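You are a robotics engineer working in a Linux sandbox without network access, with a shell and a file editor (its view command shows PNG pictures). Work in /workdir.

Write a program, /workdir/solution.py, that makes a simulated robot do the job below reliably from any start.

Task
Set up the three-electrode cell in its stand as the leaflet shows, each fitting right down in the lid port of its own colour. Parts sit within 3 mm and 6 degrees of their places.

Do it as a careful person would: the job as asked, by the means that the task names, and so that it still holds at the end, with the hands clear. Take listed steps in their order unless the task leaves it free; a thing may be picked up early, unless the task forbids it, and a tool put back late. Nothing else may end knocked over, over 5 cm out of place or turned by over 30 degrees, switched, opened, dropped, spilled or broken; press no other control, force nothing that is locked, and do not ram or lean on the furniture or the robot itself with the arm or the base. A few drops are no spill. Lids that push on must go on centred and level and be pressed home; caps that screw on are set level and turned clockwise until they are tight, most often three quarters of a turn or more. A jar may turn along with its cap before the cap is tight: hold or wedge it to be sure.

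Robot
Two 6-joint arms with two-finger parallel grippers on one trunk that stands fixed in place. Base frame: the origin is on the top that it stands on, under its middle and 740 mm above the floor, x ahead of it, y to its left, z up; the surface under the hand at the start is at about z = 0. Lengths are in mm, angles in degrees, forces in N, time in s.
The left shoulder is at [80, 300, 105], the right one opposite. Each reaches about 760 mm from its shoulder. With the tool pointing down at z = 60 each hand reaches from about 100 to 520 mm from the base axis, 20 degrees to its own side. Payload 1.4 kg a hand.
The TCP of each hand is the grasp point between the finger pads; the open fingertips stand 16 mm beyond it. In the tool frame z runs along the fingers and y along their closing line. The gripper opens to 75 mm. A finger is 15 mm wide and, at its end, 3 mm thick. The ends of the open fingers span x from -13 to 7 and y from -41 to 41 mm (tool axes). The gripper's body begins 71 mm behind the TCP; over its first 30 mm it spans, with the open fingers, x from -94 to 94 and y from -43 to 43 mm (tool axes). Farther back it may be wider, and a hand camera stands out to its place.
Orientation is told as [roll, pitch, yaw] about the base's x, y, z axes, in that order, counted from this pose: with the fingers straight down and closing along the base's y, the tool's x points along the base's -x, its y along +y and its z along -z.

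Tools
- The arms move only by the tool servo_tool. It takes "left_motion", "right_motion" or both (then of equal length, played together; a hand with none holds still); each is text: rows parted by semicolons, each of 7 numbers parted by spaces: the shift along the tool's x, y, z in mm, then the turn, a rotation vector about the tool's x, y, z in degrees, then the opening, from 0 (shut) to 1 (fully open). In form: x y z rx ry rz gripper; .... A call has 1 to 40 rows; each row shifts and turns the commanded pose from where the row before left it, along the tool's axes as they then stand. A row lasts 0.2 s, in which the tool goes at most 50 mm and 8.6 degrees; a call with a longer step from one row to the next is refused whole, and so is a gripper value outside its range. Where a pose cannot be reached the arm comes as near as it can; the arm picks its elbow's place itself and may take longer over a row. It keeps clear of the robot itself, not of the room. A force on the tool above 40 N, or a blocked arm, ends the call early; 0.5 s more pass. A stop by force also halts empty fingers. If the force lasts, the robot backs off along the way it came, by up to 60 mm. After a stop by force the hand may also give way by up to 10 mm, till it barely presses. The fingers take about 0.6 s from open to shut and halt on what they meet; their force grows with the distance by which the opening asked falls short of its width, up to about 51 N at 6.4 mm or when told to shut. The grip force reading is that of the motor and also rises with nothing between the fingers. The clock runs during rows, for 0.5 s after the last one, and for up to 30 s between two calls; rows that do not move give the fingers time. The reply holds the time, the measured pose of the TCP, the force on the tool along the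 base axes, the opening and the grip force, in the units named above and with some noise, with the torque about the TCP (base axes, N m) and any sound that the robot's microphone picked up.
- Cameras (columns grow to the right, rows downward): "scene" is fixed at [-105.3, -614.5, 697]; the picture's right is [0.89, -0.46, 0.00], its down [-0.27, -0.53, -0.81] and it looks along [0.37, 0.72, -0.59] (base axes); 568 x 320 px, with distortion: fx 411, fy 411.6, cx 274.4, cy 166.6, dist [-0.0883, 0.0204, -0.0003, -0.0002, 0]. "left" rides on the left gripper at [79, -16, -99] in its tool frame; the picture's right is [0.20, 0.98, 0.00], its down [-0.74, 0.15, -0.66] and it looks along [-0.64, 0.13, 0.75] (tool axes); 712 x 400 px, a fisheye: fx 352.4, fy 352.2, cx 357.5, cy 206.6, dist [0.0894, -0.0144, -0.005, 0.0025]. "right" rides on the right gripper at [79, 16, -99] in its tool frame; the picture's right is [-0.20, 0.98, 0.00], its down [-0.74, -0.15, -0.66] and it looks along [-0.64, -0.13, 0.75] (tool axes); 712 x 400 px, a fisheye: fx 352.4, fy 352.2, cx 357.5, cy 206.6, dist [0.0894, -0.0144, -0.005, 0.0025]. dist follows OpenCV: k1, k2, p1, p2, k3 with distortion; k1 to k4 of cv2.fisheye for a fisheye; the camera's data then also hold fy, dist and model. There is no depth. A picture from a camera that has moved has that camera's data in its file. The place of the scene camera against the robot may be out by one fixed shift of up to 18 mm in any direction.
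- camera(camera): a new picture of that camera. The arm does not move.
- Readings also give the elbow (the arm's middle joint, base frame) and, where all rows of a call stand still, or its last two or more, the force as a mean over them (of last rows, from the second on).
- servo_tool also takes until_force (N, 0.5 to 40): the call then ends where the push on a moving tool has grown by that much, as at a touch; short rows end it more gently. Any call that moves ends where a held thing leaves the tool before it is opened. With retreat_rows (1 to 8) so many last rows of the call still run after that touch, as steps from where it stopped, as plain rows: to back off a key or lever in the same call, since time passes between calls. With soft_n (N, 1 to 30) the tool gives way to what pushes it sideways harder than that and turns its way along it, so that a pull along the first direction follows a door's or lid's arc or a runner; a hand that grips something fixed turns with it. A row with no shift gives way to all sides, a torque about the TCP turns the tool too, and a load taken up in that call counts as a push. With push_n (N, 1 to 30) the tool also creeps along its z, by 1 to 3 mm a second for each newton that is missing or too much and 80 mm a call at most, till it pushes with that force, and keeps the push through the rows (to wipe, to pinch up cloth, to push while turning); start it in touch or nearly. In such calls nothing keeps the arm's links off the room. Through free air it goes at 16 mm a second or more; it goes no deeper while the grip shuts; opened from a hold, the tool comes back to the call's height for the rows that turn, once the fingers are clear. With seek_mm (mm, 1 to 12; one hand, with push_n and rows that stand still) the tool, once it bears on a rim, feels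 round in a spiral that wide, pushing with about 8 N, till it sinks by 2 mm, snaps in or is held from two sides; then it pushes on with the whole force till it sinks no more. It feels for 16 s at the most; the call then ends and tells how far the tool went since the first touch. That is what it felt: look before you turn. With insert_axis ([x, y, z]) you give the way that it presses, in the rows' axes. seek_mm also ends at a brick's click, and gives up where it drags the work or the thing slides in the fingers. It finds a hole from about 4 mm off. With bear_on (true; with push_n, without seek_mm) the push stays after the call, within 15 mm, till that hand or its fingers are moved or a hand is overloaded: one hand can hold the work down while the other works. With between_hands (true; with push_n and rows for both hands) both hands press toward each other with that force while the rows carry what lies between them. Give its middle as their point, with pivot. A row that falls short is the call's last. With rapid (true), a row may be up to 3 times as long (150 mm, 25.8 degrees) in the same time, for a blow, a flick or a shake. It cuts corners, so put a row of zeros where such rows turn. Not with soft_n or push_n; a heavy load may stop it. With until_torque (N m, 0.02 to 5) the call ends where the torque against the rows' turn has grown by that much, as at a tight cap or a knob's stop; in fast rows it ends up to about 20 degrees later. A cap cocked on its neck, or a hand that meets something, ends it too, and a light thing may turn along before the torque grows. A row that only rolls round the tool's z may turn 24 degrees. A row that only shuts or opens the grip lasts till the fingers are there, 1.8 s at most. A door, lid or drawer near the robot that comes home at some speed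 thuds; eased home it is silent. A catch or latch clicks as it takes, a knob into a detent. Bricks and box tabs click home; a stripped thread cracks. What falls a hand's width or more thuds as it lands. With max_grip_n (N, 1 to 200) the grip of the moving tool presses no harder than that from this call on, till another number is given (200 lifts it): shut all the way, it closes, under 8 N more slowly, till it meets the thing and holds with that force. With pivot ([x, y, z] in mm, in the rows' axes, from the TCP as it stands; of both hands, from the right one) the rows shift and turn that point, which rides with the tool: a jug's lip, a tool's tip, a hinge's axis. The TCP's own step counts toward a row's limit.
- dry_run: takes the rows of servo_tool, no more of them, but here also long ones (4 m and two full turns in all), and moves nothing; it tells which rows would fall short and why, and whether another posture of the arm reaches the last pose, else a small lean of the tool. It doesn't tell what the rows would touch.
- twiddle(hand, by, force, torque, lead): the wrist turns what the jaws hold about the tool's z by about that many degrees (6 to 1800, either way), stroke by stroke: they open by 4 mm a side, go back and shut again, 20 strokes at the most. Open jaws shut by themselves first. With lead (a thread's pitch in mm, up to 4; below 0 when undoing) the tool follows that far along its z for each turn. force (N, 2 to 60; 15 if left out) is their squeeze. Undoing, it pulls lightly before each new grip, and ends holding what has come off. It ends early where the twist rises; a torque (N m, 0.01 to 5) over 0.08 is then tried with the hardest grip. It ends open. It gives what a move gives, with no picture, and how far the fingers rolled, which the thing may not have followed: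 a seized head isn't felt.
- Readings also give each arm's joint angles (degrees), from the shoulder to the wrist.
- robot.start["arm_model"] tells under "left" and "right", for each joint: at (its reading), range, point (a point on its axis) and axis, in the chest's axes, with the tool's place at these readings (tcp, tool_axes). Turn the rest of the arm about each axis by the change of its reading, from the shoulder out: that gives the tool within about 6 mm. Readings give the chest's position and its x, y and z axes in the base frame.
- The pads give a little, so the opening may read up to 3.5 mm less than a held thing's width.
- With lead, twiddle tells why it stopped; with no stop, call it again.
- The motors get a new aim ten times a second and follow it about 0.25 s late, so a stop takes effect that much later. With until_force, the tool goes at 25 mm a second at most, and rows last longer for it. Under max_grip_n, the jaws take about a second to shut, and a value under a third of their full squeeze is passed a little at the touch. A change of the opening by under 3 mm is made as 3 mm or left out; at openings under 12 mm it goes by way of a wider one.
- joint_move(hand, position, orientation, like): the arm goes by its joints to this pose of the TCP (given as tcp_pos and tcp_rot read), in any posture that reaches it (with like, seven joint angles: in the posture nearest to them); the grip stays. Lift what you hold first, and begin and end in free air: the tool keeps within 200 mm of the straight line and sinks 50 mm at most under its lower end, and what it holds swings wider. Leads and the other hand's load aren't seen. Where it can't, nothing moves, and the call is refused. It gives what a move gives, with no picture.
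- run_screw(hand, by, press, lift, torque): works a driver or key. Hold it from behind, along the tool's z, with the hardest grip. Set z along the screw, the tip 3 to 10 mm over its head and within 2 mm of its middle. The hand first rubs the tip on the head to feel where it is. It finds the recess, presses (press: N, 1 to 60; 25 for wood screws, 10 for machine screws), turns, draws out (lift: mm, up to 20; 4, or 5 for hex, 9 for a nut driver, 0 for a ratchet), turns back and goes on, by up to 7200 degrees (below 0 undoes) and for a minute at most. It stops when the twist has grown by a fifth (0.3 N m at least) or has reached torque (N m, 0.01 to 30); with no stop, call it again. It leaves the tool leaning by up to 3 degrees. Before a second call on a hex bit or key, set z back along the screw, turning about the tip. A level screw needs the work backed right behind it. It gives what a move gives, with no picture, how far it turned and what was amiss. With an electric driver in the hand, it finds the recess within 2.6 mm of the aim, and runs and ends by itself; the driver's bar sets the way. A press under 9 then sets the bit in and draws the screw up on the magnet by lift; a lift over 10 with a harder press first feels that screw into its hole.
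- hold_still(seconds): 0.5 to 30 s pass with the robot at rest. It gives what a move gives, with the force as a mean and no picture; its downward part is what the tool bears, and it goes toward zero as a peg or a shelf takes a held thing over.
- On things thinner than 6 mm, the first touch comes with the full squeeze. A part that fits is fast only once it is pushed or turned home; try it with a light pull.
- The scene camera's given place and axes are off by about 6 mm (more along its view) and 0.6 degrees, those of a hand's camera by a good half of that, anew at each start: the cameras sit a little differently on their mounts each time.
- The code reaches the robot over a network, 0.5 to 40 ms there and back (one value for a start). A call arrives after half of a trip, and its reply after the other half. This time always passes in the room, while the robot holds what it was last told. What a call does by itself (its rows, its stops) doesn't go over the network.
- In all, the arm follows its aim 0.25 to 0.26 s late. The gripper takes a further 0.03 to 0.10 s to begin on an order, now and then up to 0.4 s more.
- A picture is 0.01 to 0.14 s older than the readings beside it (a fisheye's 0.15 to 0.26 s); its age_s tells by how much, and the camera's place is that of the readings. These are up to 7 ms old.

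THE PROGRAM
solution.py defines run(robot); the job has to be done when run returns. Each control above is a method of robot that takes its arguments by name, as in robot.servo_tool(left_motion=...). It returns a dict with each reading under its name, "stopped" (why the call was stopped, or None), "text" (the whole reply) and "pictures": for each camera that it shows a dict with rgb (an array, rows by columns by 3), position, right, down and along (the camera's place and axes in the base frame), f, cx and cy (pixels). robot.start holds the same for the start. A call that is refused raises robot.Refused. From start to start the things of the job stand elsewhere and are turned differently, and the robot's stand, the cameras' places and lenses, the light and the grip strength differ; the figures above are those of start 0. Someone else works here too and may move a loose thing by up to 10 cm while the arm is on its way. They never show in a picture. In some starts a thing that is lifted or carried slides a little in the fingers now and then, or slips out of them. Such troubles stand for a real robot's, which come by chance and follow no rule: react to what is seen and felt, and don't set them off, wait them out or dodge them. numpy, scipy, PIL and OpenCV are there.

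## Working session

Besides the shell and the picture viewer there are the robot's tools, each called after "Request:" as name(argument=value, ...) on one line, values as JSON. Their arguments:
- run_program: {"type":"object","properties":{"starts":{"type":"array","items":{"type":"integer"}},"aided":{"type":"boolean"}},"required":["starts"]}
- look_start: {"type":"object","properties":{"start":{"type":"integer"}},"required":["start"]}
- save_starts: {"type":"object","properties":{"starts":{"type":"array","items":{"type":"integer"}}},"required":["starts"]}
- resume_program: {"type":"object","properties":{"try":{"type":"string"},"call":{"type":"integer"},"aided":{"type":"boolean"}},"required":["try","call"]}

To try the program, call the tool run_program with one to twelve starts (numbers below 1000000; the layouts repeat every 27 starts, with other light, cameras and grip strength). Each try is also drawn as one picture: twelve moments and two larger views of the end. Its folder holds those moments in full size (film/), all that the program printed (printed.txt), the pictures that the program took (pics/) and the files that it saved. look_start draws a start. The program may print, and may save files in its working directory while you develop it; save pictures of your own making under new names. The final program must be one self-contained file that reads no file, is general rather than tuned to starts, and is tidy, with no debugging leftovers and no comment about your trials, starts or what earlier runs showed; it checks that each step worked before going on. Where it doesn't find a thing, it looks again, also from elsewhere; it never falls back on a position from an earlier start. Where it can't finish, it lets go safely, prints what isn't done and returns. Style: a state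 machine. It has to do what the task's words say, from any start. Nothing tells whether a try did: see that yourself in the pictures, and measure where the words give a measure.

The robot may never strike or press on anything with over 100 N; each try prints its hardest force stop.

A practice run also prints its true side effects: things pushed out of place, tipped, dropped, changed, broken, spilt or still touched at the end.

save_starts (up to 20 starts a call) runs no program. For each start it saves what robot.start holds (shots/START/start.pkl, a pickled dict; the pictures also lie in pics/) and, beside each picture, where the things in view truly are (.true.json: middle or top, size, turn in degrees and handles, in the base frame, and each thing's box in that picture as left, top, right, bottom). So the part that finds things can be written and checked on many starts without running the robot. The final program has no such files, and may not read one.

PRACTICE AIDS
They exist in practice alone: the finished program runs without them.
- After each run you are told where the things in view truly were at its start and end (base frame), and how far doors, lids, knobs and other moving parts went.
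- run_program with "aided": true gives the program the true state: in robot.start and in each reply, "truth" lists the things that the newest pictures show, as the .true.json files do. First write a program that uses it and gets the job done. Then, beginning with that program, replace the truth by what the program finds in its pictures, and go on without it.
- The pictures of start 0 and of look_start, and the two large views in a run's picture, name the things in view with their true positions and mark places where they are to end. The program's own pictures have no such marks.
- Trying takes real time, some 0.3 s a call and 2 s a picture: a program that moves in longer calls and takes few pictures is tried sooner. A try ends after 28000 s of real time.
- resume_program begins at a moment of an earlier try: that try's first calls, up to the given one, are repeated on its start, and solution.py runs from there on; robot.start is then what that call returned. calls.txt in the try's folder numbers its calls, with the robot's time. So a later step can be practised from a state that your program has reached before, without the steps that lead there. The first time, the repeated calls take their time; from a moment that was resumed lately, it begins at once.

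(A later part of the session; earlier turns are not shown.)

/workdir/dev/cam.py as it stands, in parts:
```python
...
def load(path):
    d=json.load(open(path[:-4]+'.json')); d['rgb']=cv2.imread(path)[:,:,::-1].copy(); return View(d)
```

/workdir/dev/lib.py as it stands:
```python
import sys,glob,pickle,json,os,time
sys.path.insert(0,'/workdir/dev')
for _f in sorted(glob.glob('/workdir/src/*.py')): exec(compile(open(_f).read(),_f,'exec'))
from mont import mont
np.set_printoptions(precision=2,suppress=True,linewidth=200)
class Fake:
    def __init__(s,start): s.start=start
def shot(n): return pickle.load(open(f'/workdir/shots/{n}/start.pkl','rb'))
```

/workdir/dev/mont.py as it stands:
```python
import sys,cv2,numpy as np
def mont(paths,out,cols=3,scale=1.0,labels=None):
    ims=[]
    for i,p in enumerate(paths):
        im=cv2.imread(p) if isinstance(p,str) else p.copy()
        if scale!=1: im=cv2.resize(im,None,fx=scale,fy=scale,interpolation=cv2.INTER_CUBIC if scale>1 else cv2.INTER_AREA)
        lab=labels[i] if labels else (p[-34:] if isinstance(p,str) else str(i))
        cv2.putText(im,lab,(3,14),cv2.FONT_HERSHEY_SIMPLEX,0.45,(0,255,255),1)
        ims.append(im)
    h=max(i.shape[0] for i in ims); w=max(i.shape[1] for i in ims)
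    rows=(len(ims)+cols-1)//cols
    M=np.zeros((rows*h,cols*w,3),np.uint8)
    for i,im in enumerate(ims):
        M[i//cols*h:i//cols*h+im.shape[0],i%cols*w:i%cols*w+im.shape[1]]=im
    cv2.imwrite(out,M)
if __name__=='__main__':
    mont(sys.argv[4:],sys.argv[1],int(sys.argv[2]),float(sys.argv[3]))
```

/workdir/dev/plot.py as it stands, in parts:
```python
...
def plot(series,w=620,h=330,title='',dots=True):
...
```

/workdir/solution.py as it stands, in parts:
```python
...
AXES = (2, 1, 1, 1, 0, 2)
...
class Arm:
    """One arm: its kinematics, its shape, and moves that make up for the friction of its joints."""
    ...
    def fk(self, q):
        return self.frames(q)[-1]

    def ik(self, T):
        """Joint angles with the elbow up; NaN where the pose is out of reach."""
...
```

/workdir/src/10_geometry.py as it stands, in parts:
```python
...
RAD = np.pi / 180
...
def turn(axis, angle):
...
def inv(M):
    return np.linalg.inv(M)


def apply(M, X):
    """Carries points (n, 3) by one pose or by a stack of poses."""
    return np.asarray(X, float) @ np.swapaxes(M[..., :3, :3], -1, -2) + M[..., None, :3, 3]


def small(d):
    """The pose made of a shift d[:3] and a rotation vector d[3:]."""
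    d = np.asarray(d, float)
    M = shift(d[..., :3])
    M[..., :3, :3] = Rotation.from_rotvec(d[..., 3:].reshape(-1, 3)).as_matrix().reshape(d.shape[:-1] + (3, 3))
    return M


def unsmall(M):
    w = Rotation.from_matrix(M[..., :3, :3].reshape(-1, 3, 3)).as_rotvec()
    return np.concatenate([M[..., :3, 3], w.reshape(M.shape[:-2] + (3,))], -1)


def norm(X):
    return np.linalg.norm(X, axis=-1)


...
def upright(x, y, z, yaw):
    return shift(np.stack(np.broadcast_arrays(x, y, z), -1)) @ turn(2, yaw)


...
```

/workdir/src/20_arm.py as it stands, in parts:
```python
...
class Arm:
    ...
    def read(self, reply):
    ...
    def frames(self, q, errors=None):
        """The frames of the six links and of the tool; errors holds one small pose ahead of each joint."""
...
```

```bash
cd /workdir; python3 - <<'E'
import re
p='src/45_shapes.py'; s=open(p).read()
s=re.sub(r"stand=dict\(.*\),\n","stand=dict(outer=36.83, inner=29.0, foot=15.5, top=35, chamfer=1.62, length=69.8, width=54.8, edge=14.33, screw=2.86, under=4.05, sz=15.75),\n",s,1)
open(p,'w').write(s)
E
cat > dev/model.py <<'E'
from lib import *
from scipy.optimize import least_squares
def torques(a,q):
    F=a.frames(q); com=[(1,(0,0,130),1.2),(2,(-50,0,130),1.0),(3,(-40,0,60),0.45),(5,(0,0,70),0.9)]
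    tau=np.zeros(q.shape[:-1]+(6,)); mom=np.zeros(q.shape[:-1]+(6,3))
    for j in range(6):
        for l,c,m in com:
            if l>=j: mom[...,j,:]+=np.cross(apply(F[l],[c])[...,0,:]-F[j][...,:3,3],[0,0,-9.81*m])/1000
        tau[...,j]=(mom[...,j,:]*F[j][...,:3,AXES[j]]).sum(-1)
    return tau,mom,F
def study(run,side,terms,show=False,cv=False):
    out,T0,T1,G=pickle.load(open(f'/tmp/{run}.pkl','rb'))
    O=[o for o in out if o['side']==side and len(o['E'])>100 and o['q'][3]<1.6 and o['w']==W.get((run,side),0)]
    a=Arm(Fake(shot(0)),side); a.base,a.mount=G[side]; T=(T0,T1)[W.get((run,side),0)]['stand']
    q=np.array([o['q'] for o in O]); Mm=np.array([o['M'] for o in O]); tau,mom,F=torques(a,q); n=len(q)
    way=np.sign(np.diff(np.vstack([q[:1],q]),axis=0))
    spec={'off':(6,3*RAD),'mount':(6,np.r_[4,4,4,[0.6*RAD]*3]),'stand':(3,np.r_[.4,.4,.4*RAD]),'flex':(6,np.array([.3,.3,.3,1,1,1])*RAD),'gain':(6,0.02),'geo':(36,np.tile(np.r_[1.5,1.5,1.5,[0.5*RAD]*3],6)),
          'base':(6,np.r_[5,5,3,[1*RAD]*3]),'back':(6,0.5*RAD),'way':(6,0.3*RAD),'harm':(12,1*RAD),'harm2':(12,0.5*RAD),'bend':(6,np.array([.1,.1,.1,.5,.5,.5])*RAD),'f':(1,0.01),'len':(18,3.)}
    terms=['off','mount','stand']+terms; sig=np.concatenate([np.broadcast_to(spec[t][1],spec[t][0]) for t in terms]); cut=np.cumsum([spec[t][0] for t in terms])[:-1]
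    def resid(x):
        p=dict(zip(terms,np.split(x*sig,cut))); dq=p['off']+0*q; e=np.zeros((n,6,6))
        if 'flex' in p: dq=dq+p['flex']*tau
        if 'gain' in p: dq=dq+p['gain']*(q-[0,0,1.8,1,0,0])
        if 'back' in p: dq=dq+p['back']*np.tanh(tau/0.1)
        if 'way' in p: dq=dq+p['way']*way
        if 'harm' in p: dq=dq+p['harm'][:6]*np.sin(q)+p['harm'][6:]*np.cos(q)
        if 'harm2' in p: dq=dq+p['harm2'][:6]*np.sin(2*q)+p['harm2'][6:]*np.cos(2*q)
        if 'geo' in p: e=e+p['geo'].reshape(6,6)
        if 'len' in p: e[:,:,:3]+=p['len'].reshape(6,3)
        if 'base' in p: e[:,0]+=p['base']
        if 'bend' in p:
            for j in range(6):
                Rj=(F[j]@turn(AXES[j],-q[:,j]))[:,:3,:3]; m=np.einsum('nij,ni->nj',Rj,mom[:,j]); m[:,AXES[j]]=0; e[:,j,3:]+=p['bend'][j]*m
        C=a.frames(q+dq,small(e))[-1]@a.mount@small(p['mount']); S=upright(T['centre'][0]+p['stand'][0],T['centre'][1]+p['stand'][1],0,T['yaw']*RAD+p['stand'][2])
        M=Mm.copy()
        if 'f' in p: M[:,2,3]*=1+p['f'][0]
        return unsmall(inv(M)@inv(C)@S),p
    Wt=[]
    for o in O:
        H=np.array([unsmall(inv(o['M'])@inv(a.mount)@small(1e-4*e)@a.mount@o['M'])/1e-4 for e in np.eye(6)]).T
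        Wt.append(np.linalg.cholesky(np.linalg.inv(np.linalg.inv(o['L'])+H@np.diag([0.3**2]*3+[(0.07*RAD)**2]*3)@H.T)).T)
    Wt=np.array(Wt)
    f=lambda x:np.r_[np.einsum('nij,nj->ni',Wt,resid(x)[0]).ravel(),x]
    s=least_squares(f,np.zeros(len(sig)),method='lm'); r,p=resid(s.x); J=s.jac
    ev=s.fun@s.fun+np.linalg.slogdet(J.T@J)[1]
    print(run[4:],side[0],n,terms[3:],'chi/dof %.2f evid %.0f'%((s.fun[:6*n]**2).mean(),ev),'rms',np.sqrt((r**2).mean(0))/[1,1,1,RAD,RAD,RAD])
    if show:
        for t in terms: print('   ',t,(p[t]/np.where(np.broadcast_to(spec[t][1],spec[t][0])<0.2,RAD,1)))
W={('009_start18','right'):1,('009_start18','left'):0}
if __name__=='__main__':
  for run,side in (('009_start20','left'),('009_start18','right'),('009_start13','left')):
    for t in ([],['flex'],['gain'],['geo'],['base'],['len'],['back'],['way'],['harm'],['bend'],['f']): study(run,side,t,not t)
E
cd dev; python3 ana.py 009_start13 009_start18 009_start20 >/dev/null; python3 -c "
import pickle
print([(o['side'][0],o['w']) for o in pickle.load(open('/tmp/009_start18.pkl','rb'))[0]][::4])"; python3 model.py
```

```text
[('l', 0), ('l', 0), ('l', 0), ('l', 0), ('l', 0), ('r', 0), ('r', 0), ('r', 0), ('r', 1), ('r', 1), ('r', 1), ('r', 1), ('r', 1), ('r', 1), ('r', 1)]
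start20 l 31 [] chi/dof 101.44 evid 19907 rms [8.68 3.38 5.28 0.84 1.28 0.91]
    off [-1.08 -0.28  0.02 -3.7   0.84 -1.17]
    mount [ 0.18  0.93 -0.69 -0.28 -0.28 -0.32]
    stand [10.6  -6.03 -0.45]
start20 l 31 ['flex'] chi/dof 94.61 evid 18556 rms [8.28 3.68 4.79 0.84 1.12 0.94]
start20 l 31 ['gain'] chi/dof 89.57 evid 17270 rms [7.91 2.89 5.38 0.69 1.13 0.91]
start20 l 31 ['geo'] chi/dof 70.43 evid 13408 rms [7.48 2.55 4.07 0.72 1.08 0.81]
start20 l 31 ['base'] chi/dof 87.53 evid 16427 rms [8.39 3.34 4.72 0.6  1.21 0.9 ]
start20 l 31 ['len'] chi/dof 86.85 evid 16348 rms [7.83 3.04 4.8  0.84 1.29 0.92]
start20 l 31 ['back'] chi/dof 98.42 evid 19229 rms [8.46 3.49 5.07 0.85 1.14 0.95]
start20 l 31 ['way'] chi/dof 97.00 evid 19057 rms [8.48 3.36 5.03 0.84 1.25 0.9 ]
start20 l 31 ['harm'] chi/dof 84.63 evid 16512 rms [7.72 2.95 5.26 0.73 1.09 0.85]
start20 l 31 ['bend'] chi/dof 87.58 evid 17414 rms [8.02 3.49 4.71 0.83 1.16 0.83]
start20 l 31 ['f'] chi/dof 101.14 evid 19843 rms [8.67 3.37 5.26 0.84 1.28 0.91]
start18 r 25 [] chi/dof 125.56 evid 19016 rms [11.33  5.5   1.69  0.67  0.71  0.32]
    off [ 0.38  0.06 -0.14  0.59  0.49 -1.11]
    mount [3.52 3.2  4.02 0.24 0.34 0.04]
    stand [-3.34  0.15  0.9 ]
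start18 r 25 ['flex'] chi/dof 108.25 evid 16411 rms [9.69 5.61 2.14 0.8  0.69 0.45]
start18 r 25 ['gain'] chi/dof 109.55 evid 16646 rms [9.71 6.   2.25 0.8  0.68 0.43]
start18 r 25 ['geo'] chi/dof 94.52 evid 14516 rms [9.08 5.15 2.44 0.82 0.55 0.59]
start18 r 25 ['base'] chi/dof 120.20 evid 18168 rms [11.11  5.29  1.54  0.59  0.54  0.37]
start18 r 25 ['len'] chi/dof 112.22 evid 17000 rms [10.17  5.7   1.84  0.8   0.7   0.37]
start18 r 25 ['back'] chi/dof 119.99 evid 18189 rms [10.86  5.59  1.69  0.73  0.59  0.4 ]
start18 r 25 ['way'] chi/dof 124.92 evid 18946 rms [11.29  5.55  1.66  0.68  0.71  0.33]
start18 r 25 ['harm'] chi/dof 101.24 evid 15440 rms [8.75 6.22 2.23 0.78 0.88 0.6 ]
start18 r 25 ['bend'] chi/dof 105.29 evid 16029 rms [9.35 5.7  2.05 0.84 0.66 0.41]
start18 r 25 ['f'] chi/dof 124.36 evid 18828 rms [11.14  5.66  1.67  0.66  0.73  0.32]
start13 l 35 [] chi/dof 146.94 evid 31310 rms [4.7  8.81 3.26 1.67 0.66 1.5 ]
    off [ 4.06  0.12  1.74  2.15 -0.07 -0.94]
    mount [-1.49  2.73 -1.34 -0.16 -0.66 -0.53]
    stand [-3.38  4.81  4.45]
start13 l 35 ['flex'] chi/dof 131.25 evid 28135 rms [4.25 8.51 3.08 1.49 0.58 1.46]
start13 l 35 ['gain'] chi/dof 128.04 evid 27492 rms [4.27 8.74 2.9  1.35 0.52 1.34]
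start13 l 35 ['geo'] chi/dof 114.22 evid 24325 rms [4.37 8.08 2.61 1.09 0.97 1.37]
start13 l 35 ['base'] chi/dof 137.13 evid 28951 rms [4.37 8.75 3.19 1.4  0.69 1.5 ]
start13 l 35 ['len'] chi/dof 140.08 evid 29621 rms [4.51 8.59 3.12 1.61 0.68 1.5 ]
start13 l 35 ['back'] chi/dof 137.23 evid 29402 rms [4.63 8.45 2.98 1.45 0.76 1.5 ]
start13 l 35 ['way'] chi/dof 134.48 evid 28736 rms [5.07 8.18 3.16 1.6  0.72 1.42]
start13 l 35 ['harm'] chi/dof 120.80 evid 26066 rms [4.09 8.47 2.74 1.32 0.5  1.3 ]
start13 l 35 ['bend'] chi/dof 137.22 evid 29420 rms [4.62 8.73 2.91 1.44 0.71 1.45]
start13 l 35 ['f'] chi/dof 145.03 evid 30946 rms [4.74 8.79 3.11 1.65 0.66 1.52]<stdin>:3: DeprecationWarning: 'count' is passed as positional argument
```

```bash
cd /workdir/dev; cat > raw.py <<'E'
from lib import *; from plot import plot; from model import torques
ims=[]
for run,side in (('009_start20','left'),('009_start18','right'),('009_start13','left')):
    out,T0,T1,G=pickle.load(open(f'/tmp/{run}.pkl','rb'))
    O=[o for o in out if o['side']==side and len(o['E'])>100 and o['q'][3]<1.6]
    a=Arm(Fake(shot(0)),side); a.base,a.mount=G[side]; D=[];Q=[]
    for o in O:
        T=(T0,T1)[o['w']]['stand']; Tt=upright(*T['centre'][:2],0,T['yaw']*RAD)@inv(o['M'])@inv(a.mount)
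        dq=(a.ik(Tt)-o['q'])/RAD; D.append(dq); Q.append(o['q']/RAD)
        if run[-2:]=='20' or o['w']: print(o['k'],(o['q']/RAD).round(),dq,(Tt-o['tcp'])[:3,3].round(1),unsmall(Tt@inv(o['tcp']))[3:]/RAD)
    D=np.array(D);Q=np.array(Q)
    ims+=[plot([(Q[:,j],D[:,j],0)],320,260,'J%d'%(j+1)) for j in range(6)]
mont(ims,'/tmp/m1.png',6)
E
python3 raw.py
```

```text
7 [ 18.  -5. 129.  74.  77.  42.] [ 2.28 -0.81  0.75  3.47  0.47  7.71] [-3.8  5.6  0.5] [ 0.38 -4.21  0.8 ]
9 [-22.  14.  93.  79.  23. 112.] [-0.5  -3.28  3.21 -3.97  0.67 -1.64] [-0.7 -4.5  3.8] [-1.82 -2.92  1.05]
10 [-13.  17. 106.  70.  45.  -8.] [ 0.02 -3.31  3.66 -4.77  0.51 -1.11] [-1.6 -1.2 -1.8] [-1.17 -3.46  0.88]
11 [ 16.   6. 107.  50.  66. -95.] [ 0.96 -2.57  1.79 -0.49  0.77  1.85] [-9.5  2.4  6.9] [ 0.35 -2.98  0.  ]
12 [  -5.  -18.   94.   75.   -5. -112.] [ 0.26 -3.18  1.74 -2.26  1.07 -0.65] [-3.8 -1.3 10.4] [-1.56 -3.64  0.26]
13 [ 31. -42. 111.  76.  43. -60.] [ 7.95 -1.12 -1.24  3.94  6.01  7.87] [-9.3  4.3 10.8] [ 0.8  -4.48  0.08]
14 [  13.  -74.  139.   61.   12. -112.] [22.86 -2.18 -1.42  3.75 19.21 13.35] [-7.9  2.  15.2] [ 0.5  -5.06  0.08]
15 [ -1. -77. 158.  48.  67. -22.] [ 4.73 -2.64 -1.88  7.13  4.28  7.48] [-9.   2.7  6.4] [-0.67 -4.41 -0.22]
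16 [  33.  -71.  149.   12.   80. -108.] [  9.27  39.27 -10.27 141.11   9.14 172.42] [-20.   -1.2   1.9] [ 1.55 -1.7  -1.23]
17 [  -8.  -63.  168.   -3.    9. -110.] [ 0.99 -8.74  0.68  3.76  2.05 -0.55] [-16.3   1.2  16.3] [-1.45 -4.04 -0.94]
18 [ 11. -24. 170. -20.  58. -71.] [ 2.39 -6.33  1.79  2.54  2.95  1.45] [-11.8   3.1   9. ] [-0.35 -3.4  -0.47]
20 [  4. -41. 152.  39.  50. 114.] [ 2.35 -3.91  0.25  2.63  2.52  2.73] [-5.7  1.8 11.6] [-1.02 -3.27 -0.4 ]
22 [ 67. -25. 127.  72.  29. 106.] [ 5.4   0.67 -2.04  0.4   2.49  5.15] [-5.2 17.2 11.1] [ 2.67 -3.08  0.7 ]
23 [ 85.  20. 130.  83.  61. -21.] [ 3.69  2.44 -1.1   0.73 -1.22  5.61] [-12.3   8.6  -5.8] [ 2.73 -1.69  1.11]
24 [  71.  -17.  157.   29.   63. -102.] [ 5.27  2.17 -2.13  6.06  3.02 10.14] [-11.9   8.4   9. ] [ 2.26 -3.11  0.48]
25 [  83.  -48.  123.   83.   21. -111.] [14.37  1.07 -0.96  0.71  7.45 12.61] [-13.8  13.7  12.6] [ 4.38 -2.84  0.99]
26 [-31. -36. 135.  40.  15. -75.] [-2.1  -4.18  1.45 -1.33 -0.92 -2.03] [-8.4 -3.2 10.4] [-2.45 -2.64 -0.03]
27 [-41. -36. 114.  78. -37.  29.] [-5.06 -2.32 -0.35  1.56 -1.26 -6.2 ] [-9.4 -7.6  3.8] [-4.   -2.97 -0.08]
28 [-70. -12. 114.  82.  16. -18.] [-3.64 -1.83  1.36 -3.73  0.31 -4.92] [-12.2 -10.   -2.1] [-2.7  -0.73  1.09]
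29 [-72.  15. 119.  76. -53. -11.] [-2.91 -0.3   0.98 -0.55  2.2  -5.83] [-15.1  -4.5  -9.5] [-4.31 -1.24  1.28]
31 [-50.  18.  62.  82. -27. 100.] [-2.3  -2.    2.38 -2.44  0.08 -3.48] [-11.9 -10.4   2.8] [-3.51 -1.46  0.61]
32 [-46.  33.  76.  65.  10. -76.] [-1.26 -3.16  4.82 -5.26  0.08 -1.87] [-6.4 -7.6  2. ] [-2.6  -2.04  0.56]
33 [-79.  16.  71.  83. -30. -82.] [-3.12 -0.    0.74 -1.62 -0.45 -4.22] [-17.3 -13.2  -1.7] [-3.   -0.26  0.55]
34 [ -58.  -14.  135.   48.  -61. -106.] [-3.46 -0.97  0.15  3.37 -0.11 -7.62] [-11.   -7.8   3.1] [-3.84 -1.62  0.15]
35 [-91. -61. 120.  68. -48. -94.] [-30.64   5.64  -5.28  17.75 -23.31 -28.4 ] [-16.9 -12.1  29.9] [-8.3  -4.19 -4.51]
36 [-95. -61. 151.  71. -82.  21.] [ -9.22  15.19  -2.12  21.06  -0.71 -40.57] [ -9.7 -17.4  -5. ] [-6.11  0.46 -3.92]
38 [-52.  -0. 124.  34. -22. 100.] [-2.24 -2.59  2.02 -2.06 -0.07 -2.91] [-10.3  -7.5   5.5] [-3.55 -1.48  0.28]
39 [-37. -74. 157.  20. -15. 105.] [-5.54 -5.42 -0.76  2.22 -3.95 -1.43] [-15.9   0.1  15.7] [-3.27 -2.98 -1.41]
40 [-52. -82. 154.  30. -28. -88.] [-12.55  -3.89  -0.95   1.57 -11.42  -2.97] [-14.2   2.6  17.1] [-4.39 -2.26 -0.87]
41 [-98. -70. 159.  12. -80. -95.] [-10.94   1.76  -2.56   7.15  -9.65 -10.62] [-18.9   0.   11.4] [-4.46 -0.39 -1.38]
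53 [44. 21. 92. 81. 36. 78.] [ 2.4  -1.    0.55 -1.86  1.24  2.46] [ 0.1 13.7  1.9] [ 1.52 -3.81  0.74]
38 [-58.  -8. 101.  81. -72.  55.] [  5.41   7.2   -4.05 -21.54   1.48  18.56] [ 55.2 -34.8  -4.1] [-0.52 -0.59 -0.62]
40 [-18. -21. 132.  55. -19.  21.] [ 1.35  1.98 -1.26 -0.18  1.03  0.82] [ 5.3  0.8 -1.1] [-0.55  1.01  0.35]
41 [ -5. -35. 138.  42.  13. 105.] [-1.37  0.28  0.09 -0.22 -0.29 -1.83] [-0.9 -5.2 -2.1] [-0.72  0.62  0.26]
42 [ 34. -25. 138.  47.  52.  91.] [-1.07  0.28 -0.74 -0.79  0.65 -2.73] [ 4.6 -4.   4.6] [-1.49  0.07  0.28]
43 [ 22. -11. 140.  39.  44. -44.] [ 1.37  2.74 -1.01  0.45  1.2   1.43] [ 3.   5.  -2.7] [-1.34  0.73  0.13]
45 [ 30.  -4. 108.  64.  -1.  38.] [ 0.16  2.11 -1.98  0.66  1.17 -0.48] [ 6.8  0.6 -0.9] [-1.47  0.04  0.4 ]
46 [13.  9. 78. 83. 21. 95.] [-0.53  0.78 -1.23  0.57  0.72 -1.36] [ 2.4 -4.9  1.3] [-1.05  0.38  0.58]
47 [ 64.  29.  99.  84.  65. -96.] [-0.09  0.2   1.27 -0.34  1.61  0.1 ] [ 0.5 -1.9 -1.2] [-1.55 -0.78  0.74]
48 [ 71. -23. 119.  80.  56. -71.] [ 0.48  0.55  1.49 -0.34  1.52  0.55] [ 0.1  0.2 -3.6] [-1.67 -1.    0.07]
49 [ 70. -13. 156.  58.  77. -29.] [-1.04  1.72  0.6  -5.32  1.7  -3.96] [ 4.4  4.4 -2.9] [-1.3  -0.95  0.27]
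50 [  77.  -36.  168.    8.   84. -105.] [ -0.93   2.04   3.88 -13.53   0.82  -9.63] [ 1.4 -0.4 -6.1] [-2.22 -0.78 -0.8 ]
52 [ 37. -57. 138.  80.  50. -48.] [3.14 1.79 0.97 1.13 1.97 4.44] [ 1.5  3.3 -3.2] [-1.08 -0.32 -0.11]
54 [ 36. -66. 119.  63. -10.  77.] [-33.38   2.79  -1.7    6.76 -28.51 -19.  ] [ 5.9 -3.2 -1.6] [-0.98 -0.76 -0.19]
55 [-24. -67. 131.  83. -17.  96.] [-20.22   2.15   0.16   4.99 -10.22 -19.88] [-1.6 -4.2 -4. ] [-0.35  0.06  0.85]
56 [ 11. -61. 169.  10.  -7.  41.] [ 0.38  3.44 -1.02 -1.95  1.09 -0.45] [ 6.5 -0.5  0.8] [-0.98  0.23 -0.37]
57 [ -3. -83. 160.  37.  24. -92.] [ 7.4   1.17  1.28 -0.36  7.16  3.12] [ 2.9  6.  -7. ] [-0.6   0.63 -0.25]
58 [ 66. -81. 163.  26.  44.  76.] [-4.26  0.37  0.19 -2.1  -3.31 -3.5 ] [ 6.6 -2.6  1.3] [-1.36 -0.96 -0.31]
59 [ 89. -74. 137.  74.  52. -79.] [6.79 2.03 1.17 4.68 5.57 8.14] [ 0.   1.4 -5.3] [-1.16 -1.43 -0.37]
60 [ 98. -34. 119.  78.  24.  74.] [-2.18  1.41 -0.55 -0.9   0.58 -3.37] [ 8.6  4.2 -0.1] [-1.17 -1.63  0.56]
61 [ -89.  -22.  120.   71.  -28. -107.] [ 2.76 -1.52  1.68  0.16  1.28  2.33] [ 6.2 11.3 -5.2] [1.35 0.92 0.48]
64 [ 79.   7. 130.  77.  51.  79.] [-1.28  1.66 -1.71 -0.59  2.07 -1.71] [9.8 6.5 1.7] [-0.93 -0.95  0.75]
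65 [ 79. -16. 153.   4.  76.  94.] [ -3.4   -1.83   2.56 -10.86  -0.98 -12.16] [12.9 -6.7  5.9] [-1.91 -0.95 -0.53]
80 [-33. -30. 120.  83. -10. -64.] [ 4.04 -0.19  0.41  0.05  1.28  3.35] [ 1.2  8.  -1.3] [-0.31  1.12  0.59]
82 [-100.  -47.  145.   42.  -42.  100.] [-0.66  0.63  0.81  0.1   0.23 -0.83] [-2.6 -0.2 -8. ] [ 1.07  0.39 -0.33]
85 [-91. -43. 138.  46. -48. -91.] [ 3.68 -2.31  1.6  -0.67  3.02  3.92] [ 6.5  9.2 -6.6] [ 1.45  0.64 -0.32]
```

View /tmp/m1.png

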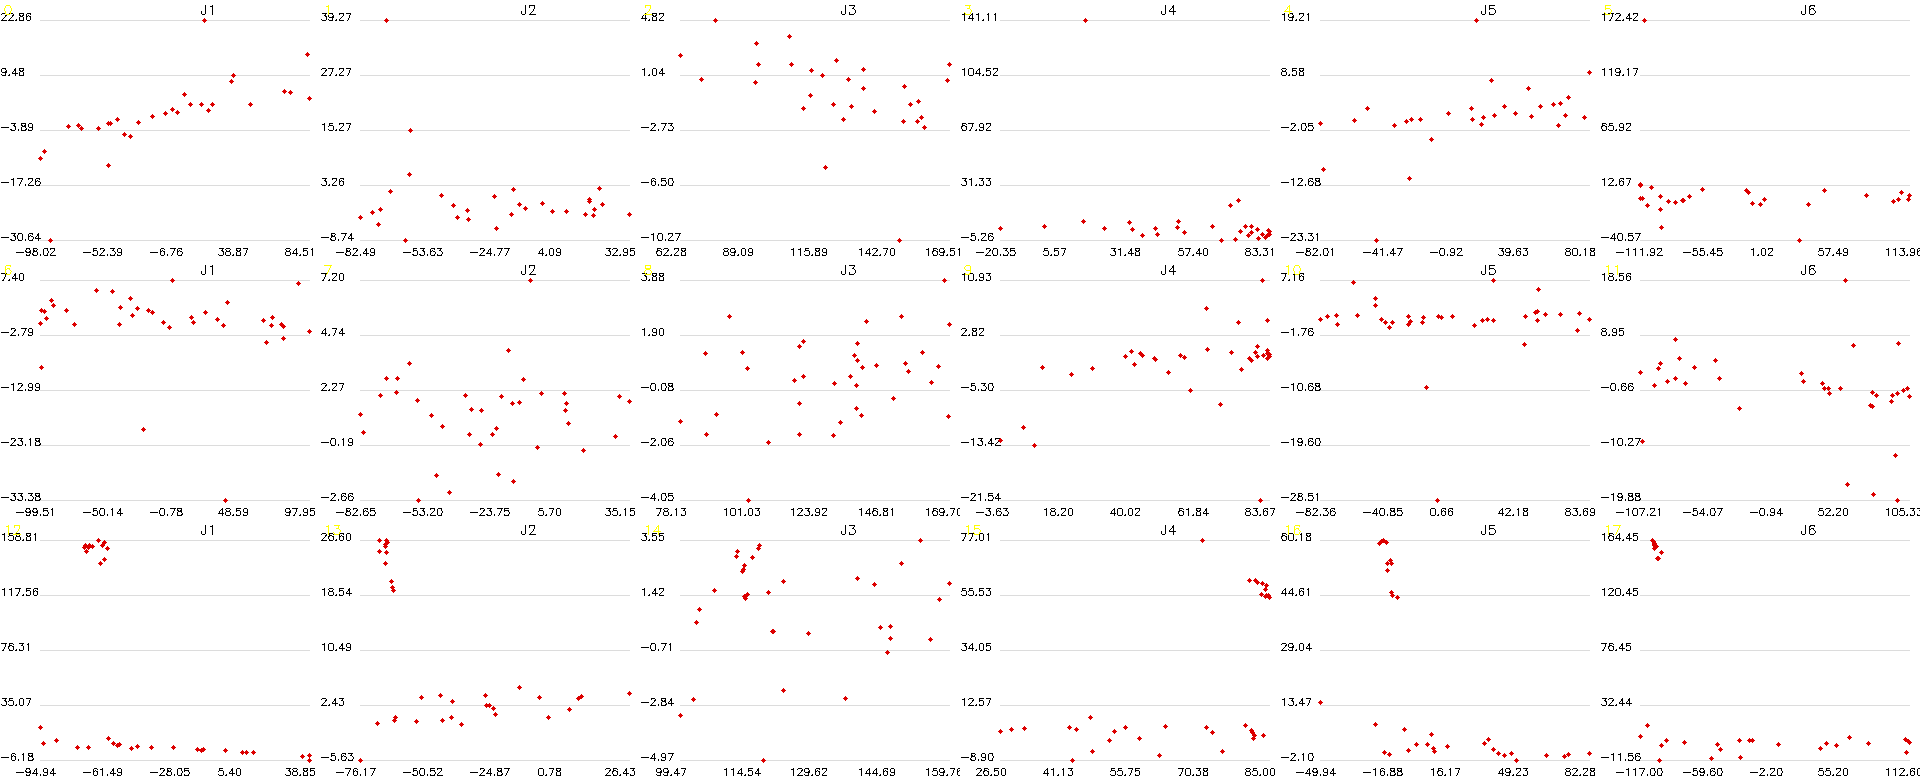

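```bash
cd /workdir/dev; cat > raw.py <<'E'
from lib import *; from model import torques
def data(run,side,w=0):
    out,T0,T1,G=pickle.load(open(f'/tmp/{run}.pkl','rb'))
    a=Arm(Fake(shot(0)),side); a.base,a.mount=G[side]
    O=[o for o in out if o['side']==side and len(o['E'])>100 and o['w']==w and norm((a.fk(o['q'])-o['tcp'])[:3,3])<1 and not(run[-2:]=='13' and side=='left' and o['k']>31) and not (w and o['k']<40)]
    T=(T0,T1)[w]['stand']; Tt=np.array([upright(*T['centre'][:2],0,T['yaw']*RAD)@inv(o['M'])@inv(a.mount) for o in O]); Tr=np.array([o['tcp'] for o in O]); q=np.array([o['q'] for o in O])
    return a,O,q,Tt,Tr,T
def fit(name,cols,y,lam=1e-3):
    A=np.stack(cols,-1).reshape(-1,len(cols)); y=y.ravel(); w=np.ones(len(y))
    for _ in range(8):
        x=np.linalg.solve(A.T@(A*w[:,None])+lam*np.eye(len(cols)),A.T@(w*y)); r=y-A@x; s=1.48*np.median(np.abs(r)); w=1/(1+(r/(2.5*s))**2)
    print('  ',name,'mad %.2f rms %.2f'%(s*np.sqrt(len(y)/(len(y)-len(cols))),r.std()),x); return r.reshape(-1,3)
if __name__=='__main__':
  for run,side,w in (('009_start20','left',0),('009_start18','right',1),('009_start13','left',0),('009_start18','left',0),('009_start20','right',0)):
    a,O,q,Tt,Tr,T=data(run,side,w); n=len(q); print(run,side,n)
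    tau,mom,F=torques(a,q); ax=[F[j][:,:3,AXES[j]] for j in range(6)]; I=[np.tile(e,(n,1)) for e in np.eye(3)]; tool=[Tr[:,:3,k] for k in range(3)]
    rot=unsmall(Tt@inv(Tr))[:,3:]/RAD; dp=(Tt-Tr)[:,:3,3]
    base=[ax[0],ax[1],ax[4]]+tool
    fit('rot',base,rot); fit('rot+base',base+I[:2],rot); fit('rot+flex',base+[ax[j]*tau[:,j,None] for j in (1,2,3,4,5)],rot)
    lev=[np.cross(ax[j],Tr[:,:3,3]-F[j][:,:3,3])*RAD for j in range(6)]
    fit('pos',lev[:5]+tool+I,dp); fit('pos+flex',lev[:5]+tool+I+[lev[j]*tau[:,j,None] for j in (1,2,3)],dp)
E
python3 raw.py
```

```text
009_start20 left 31
   rot mad 0.44 rms 1.00 [ 0.   -3.95  0.98  0.01 -0.14 -0.76]
   rot+base mad 0.29 rms 0.93 [-0.18 -3.51  1.34  0.1  -0.22 -1.26  0.58 -0.83]
   rot+flex mad 0.46 rms 0.95 [ 0.03 -5.4   0.95 -0.03 -0.1  -0.73  0.16  0.19  0.16 -0.5   0.  ]
   pos mad 1.48 rms 3.03 [ -0.11  -0.19  -0.01  -3.7    1.24  -0.59   0.23  -0.71 -14.63   3.83   0.74]
   pos+flex mad 1.32 rms 2.92 [ -0.13  -0.92  -0.43  -4.26   1.17  -0.42   0.05  -0.74 -14.01   3.77   2.16   0.11   0.19   0.23]
009_start18 right 24
   rot mad 0.35 rms 0.35 [ 0.31  0.79  1.09 -0.16  0.1  -0.31]
   rot+base mad 0.20 rms 0.24 [ 0.13  1.09  1.02 -0.12  0.14 -0.56  0.24 -0.56]
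   rot+flex mad 0.36 rms 0.32 [ 0.18 -0.93  0.91 -0.15  0.07 -0.45  0.02  0.36 -0.21 -0.84  0.  ]
   pos mad 0.66 rms 1.41 [ 0.21 -0.21 -0.21  1.1   0.93 -5.72  2.77  1.55  2.58  2.42 -1.95]
   pos+flex mad 0.86 rms 1.34 [ 0.17 -0.59 -0.54  0.64  0.86 -5.79  2.64  2.    2.33  2.47 -1.06  0.06  0.12  0.24]
009_start13 left 22
   rot mad 0.26 rms 0.53 [ 0.66  4.28  0.21 -0.15 -0.46 -0.53]
   rot+base mad 0.34 rms 0.44 [ 0.4   4.4   0.54 -0.   -0.47 -1.01  0.43 -0.65]
   rot+flex mad 0.22 rms 0.47 [ 0.68  0.08  0.17 -0.09 -0.46 -0.48  0.19  0.8  -0.13 -0.01  0.  ]
   pos mad 1.17 rms 1.61 [ 0.62  0.    0.05  4.58  0.61 -3.51 -1.6  -0.59 15.67 -0.14 -5.45]
   pos+flex mad 1.07 rms 1.33 [ 0.71 -0.89 -1.16  3.64  0.55 -3.68 -1.81  0.25 15.38 -0.17 -2.72  0.17  0.38  0.34]
009_start18 left 17
   rot mad 0.38 rms 0.39 [-0.7   1.55 -2.8   0.2  -0.08  0.77]
   rot+base mad 0.20 rms 0.18 [-0.58  1.78 -2.31  0.44  0.01 -0.06  0.13 -1.2 ]
   rot+flex mad 0.41 rms 0.36 [-0.61  1.49 -2.64  0.26 -0.03  0.82  0.03  0.01 -0.14  0.95 -0.  ]
   pos mad 1.48 rms 1.74 [-0.43  0.62 -0.28  0.82 -2.83 -0.98 -1.79 -0.13 -3.28 -1.09 -2.32]
   pos+flex mad 1.68 rms 1.64 [-0.44  0.94 -1.86  2.09 -2.85 -1.   -1.48 -0.46 -3.55 -1.03 -1.02 -0.02  0.31 -1.31]
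009_start20 right 18
   rot mad 0.64 rms 0.45 [-1.07  4.42 -1.13  0.34 -0.21  2.65]
   rot+base mad 0.30 rms 0.37 [-1.04  4.54 -1.45  0.29 -0.19  3.41 -0.32 -0.97]
   rot+flex mad 0.47 rms 0.40 [-1.02  5.42 -1.15  0.32 -0.2   2.81  0.07 -0.38  0.69  0.38  0.  ]
   pos mad 2.38 rms 2.01 [-0.91  0.78 -0.08  3.59 -1.68 -2.55 -0.36  0.29  7.77 -5.91 -2.62]
   pos+flex mad 1.86 rms 1.89 [-0.92  0.31  3.05  2.7  -1.57 -2.29  0.05 -0.5   8.21 -4.39 -2.08  0.02 -0.53  0.98]
```

```bash
cd /workdir/dev; python3 - <<'E'
s=open('model.py').read()
s=s.replace("""    O=[o for o in out if o['side']==side and len(o['E'])>100 and o['q'][3]<1.6 and o['w']==W.get((run,side),0)]
""","""    from raw import data
    O=[o for o in data(run,side,W.get((run,side),0))[1] if o['k'] not in BAD.get(run,()) and o['q'][1]>-1.1]
""")
s=s.replace("np.r_[5,5,3,[1*RAD]*3]","np.r_[15,15,8,[1*RAD]*3]").replace("terms=['off','mount','stand']+terms","terms=['off','mount','stand','base']+terms").replace("terms[3:]","terms[4:]")
s=s.replace("    if show:\n","    if show:\n        print({o['k']:int(c) for o,c in zip(O,(s.fun[:6*n].reshape(-1,6)**2).mean(1)) if c>3})\n")
s=s.replace("['base'],","").replace("W={","BAD={'009_start20':(35,36)}\nW={")
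open('model.py','w').write(s)
E
python3 model.py
```

```text
start20 l 22 [] chi/dof 6.20 evid 957 rms [1.49 1.58 1.16 0.35 0.31 0.21]
{7: 18, 10: 5, 12: 4, 13: 6, 18: 7, 23: 8, 24: 6, 25: 19, 27: 7, 28: 7, 29: 4, 31: 6, 33: 6, 34: 5, 38: 3, 53: 8}
    off [-0.05  0.16  0.09 -3.68  1.37 -0.99]
    mount [ 0.9   1.15 -0.39 -0.14 -0.08 -0.18]
    stand [ 0.01 -0.   -0.  ]
    base [-12.29   5.39   0.14   0.59  -0.8   -0.01]
start20 l 22 ['flex'] chi/dof 4.84 evid 803 rms [1.43 1.4  1.13 0.29 0.3  0.19]
start20 l 22 ['gain'] chi/dof 4.72 evid 805 rms [1.51 1.27 1.05 0.28 0.3  0.22]
start20 l 22 ['geo'] chi/dof 4.68 evid 821 rms [1.25 1.33 1.09 0.33 0.31 0.18]
start20 l 22 ['len'] chi/dof 5.28 evid 876 rms [1.32 1.46 1.07 0.37 0.31 0.2 ]
start20 l 22 ['back'] chi/dof 3.58 evid 631 rms [1.05 1.16 0.94 0.26 0.26 0.18]
start20 l 22 ['way'] chi/dof 5.98 evid 962 rms [1.48 1.62 1.08 0.35 0.31 0.21]
start20 l 22 ['harm'] chi/dof 4.39 evid 787 rms [1.4  1.22 1.07 0.29 0.28 0.19]
start20 l 22 ['bend'] chi/dof 5.29 evid 868 rms [1.41 1.46 1.15 0.31 0.29 0.2 ]
start20 l 22 ['f'] chi/dof 6.12 evid 951 rms [1.44 1.58 1.19 0.35 0.32 0.21]
start18 r 19 [] chi/dof 4.83 evid 687 rms [1.58 1.39 1.11 0.31 0.14 0.14]
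{41: 3, 47: 6, 50: 14, 52: 7, 64: 11, 65: 32}
    off [ 0.17  0.11  0.06  0.93  1.08 -0.24]
    mount [ 3.84  3.55  4.15  0.21  0.2  -0.06]
    stand [-0.   -0.    0.01]
    base [ 4.28  3.03 -1.69  0.18 -0.46  0.02]
start18 r 19 ['flex'] chi/dof 3.04 evid 505 rms [1.39 1.02 0.54 0.2  0.15 0.16]
start18 r 19 ['gain'] chi/dof 3.55 evid 581 rms [1.49 1.03 0.77 0.21 0.11 0.14]
start18 r 19 ['geo'] chi/dof 3.47 evid 593 rms [1.39 1.01 0.71 0.3  0.15 0.15]
start18 r 19 ['len'] chi/dof 3.68 evid 592 rms [1.52 0.94 0.74 0.31 0.15 0.13]
start18 r 19 ['back'] chi/dof 2.85 evid 478 rms [1.42 0.88 0.55 0.2  0.14 0.14]
start18 r 19 ['way'] chi/dof 4.30 evid 659 rms [1.55 1.37 0.98 0.29 0.12 0.15]
start18 r 19 ['harm'] chi/dof 3.17 evid 561 rms [1.46 0.96 0.76 0.19 0.11 0.13]
start18 r 19 ['bend'] chi/dof 3.77 evid 589 rms [1.49 1.19 0.72 0.25 0.15 0.14]
start18 r 19 ['f'] chi/dof 4.81 evid 687 rms [1.57 1.41 1.08 0.31 0.14 0.14]
start13 l 20 [] chi/dof 5.07 evid 747 rms [0.84 1.16 1.07 0.3  0.21 0.2 ]
{6: 3, 7: 11, 12: 4, 13: 16, 14: 3, 18: 6, 20: 3, 22: 5, 24: 6, 25: 7, 26: 8, 28: 6, 30: 6}
    off [ 0.44 -0.03  0.4   4.15  0.57 -0.92]
    mount [-1.89  1.57  1.66 -0.54 -0.13 -0.05]
    stand [-0.01 -0.    0.03]
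    base [17.6   1.45 -4.8   0.42 -0.57  0.05]
start13 l 20 ['flex'] chi/dof 4.09 evid 652 rms [0.71 1.05 1.03 0.26 0.19 0.17]
start13 l 20 ['gain'] chi/dof 4.28 evid 693 rms [0.74 1.11 0.95 0.3  0.18 0.19]
start13 l 20 ['geo'] chi/dof 3.77 evid 651 rms [0.85 0.91 0.94 0.27 0.22 0.17]
start13 l 20 ['len'] chi/dof 4.36 evid 698 rms [0.78 1.09 0.99 0.32 0.21 0.17]
start13 l 20 ['back'] chi/dof 2.83 evid 496 rms [0.65 0.82 0.85 0.23 0.17 0.19]
start13 l 20 ['way'] chi/dof 4.48 evid 710 rms [0.87 1.11 0.93 0.28 0.18 0.19]
start13 l 20 ['harm'] chi/dof 3.73 evid 648 rms [0.74 1.04 0.93 0.28 0.15 0.19]
start13 l 20 ['bend'] chi/dof 4.39 evid 689 rms [0.77 1.15 1.06 0.29 0.17 0.17]
start13 l 20 ['f'] chi/dof 5.07 evid 750 rms [0.84 1.17 1.07 0.31 0.21 0.2 ]
```

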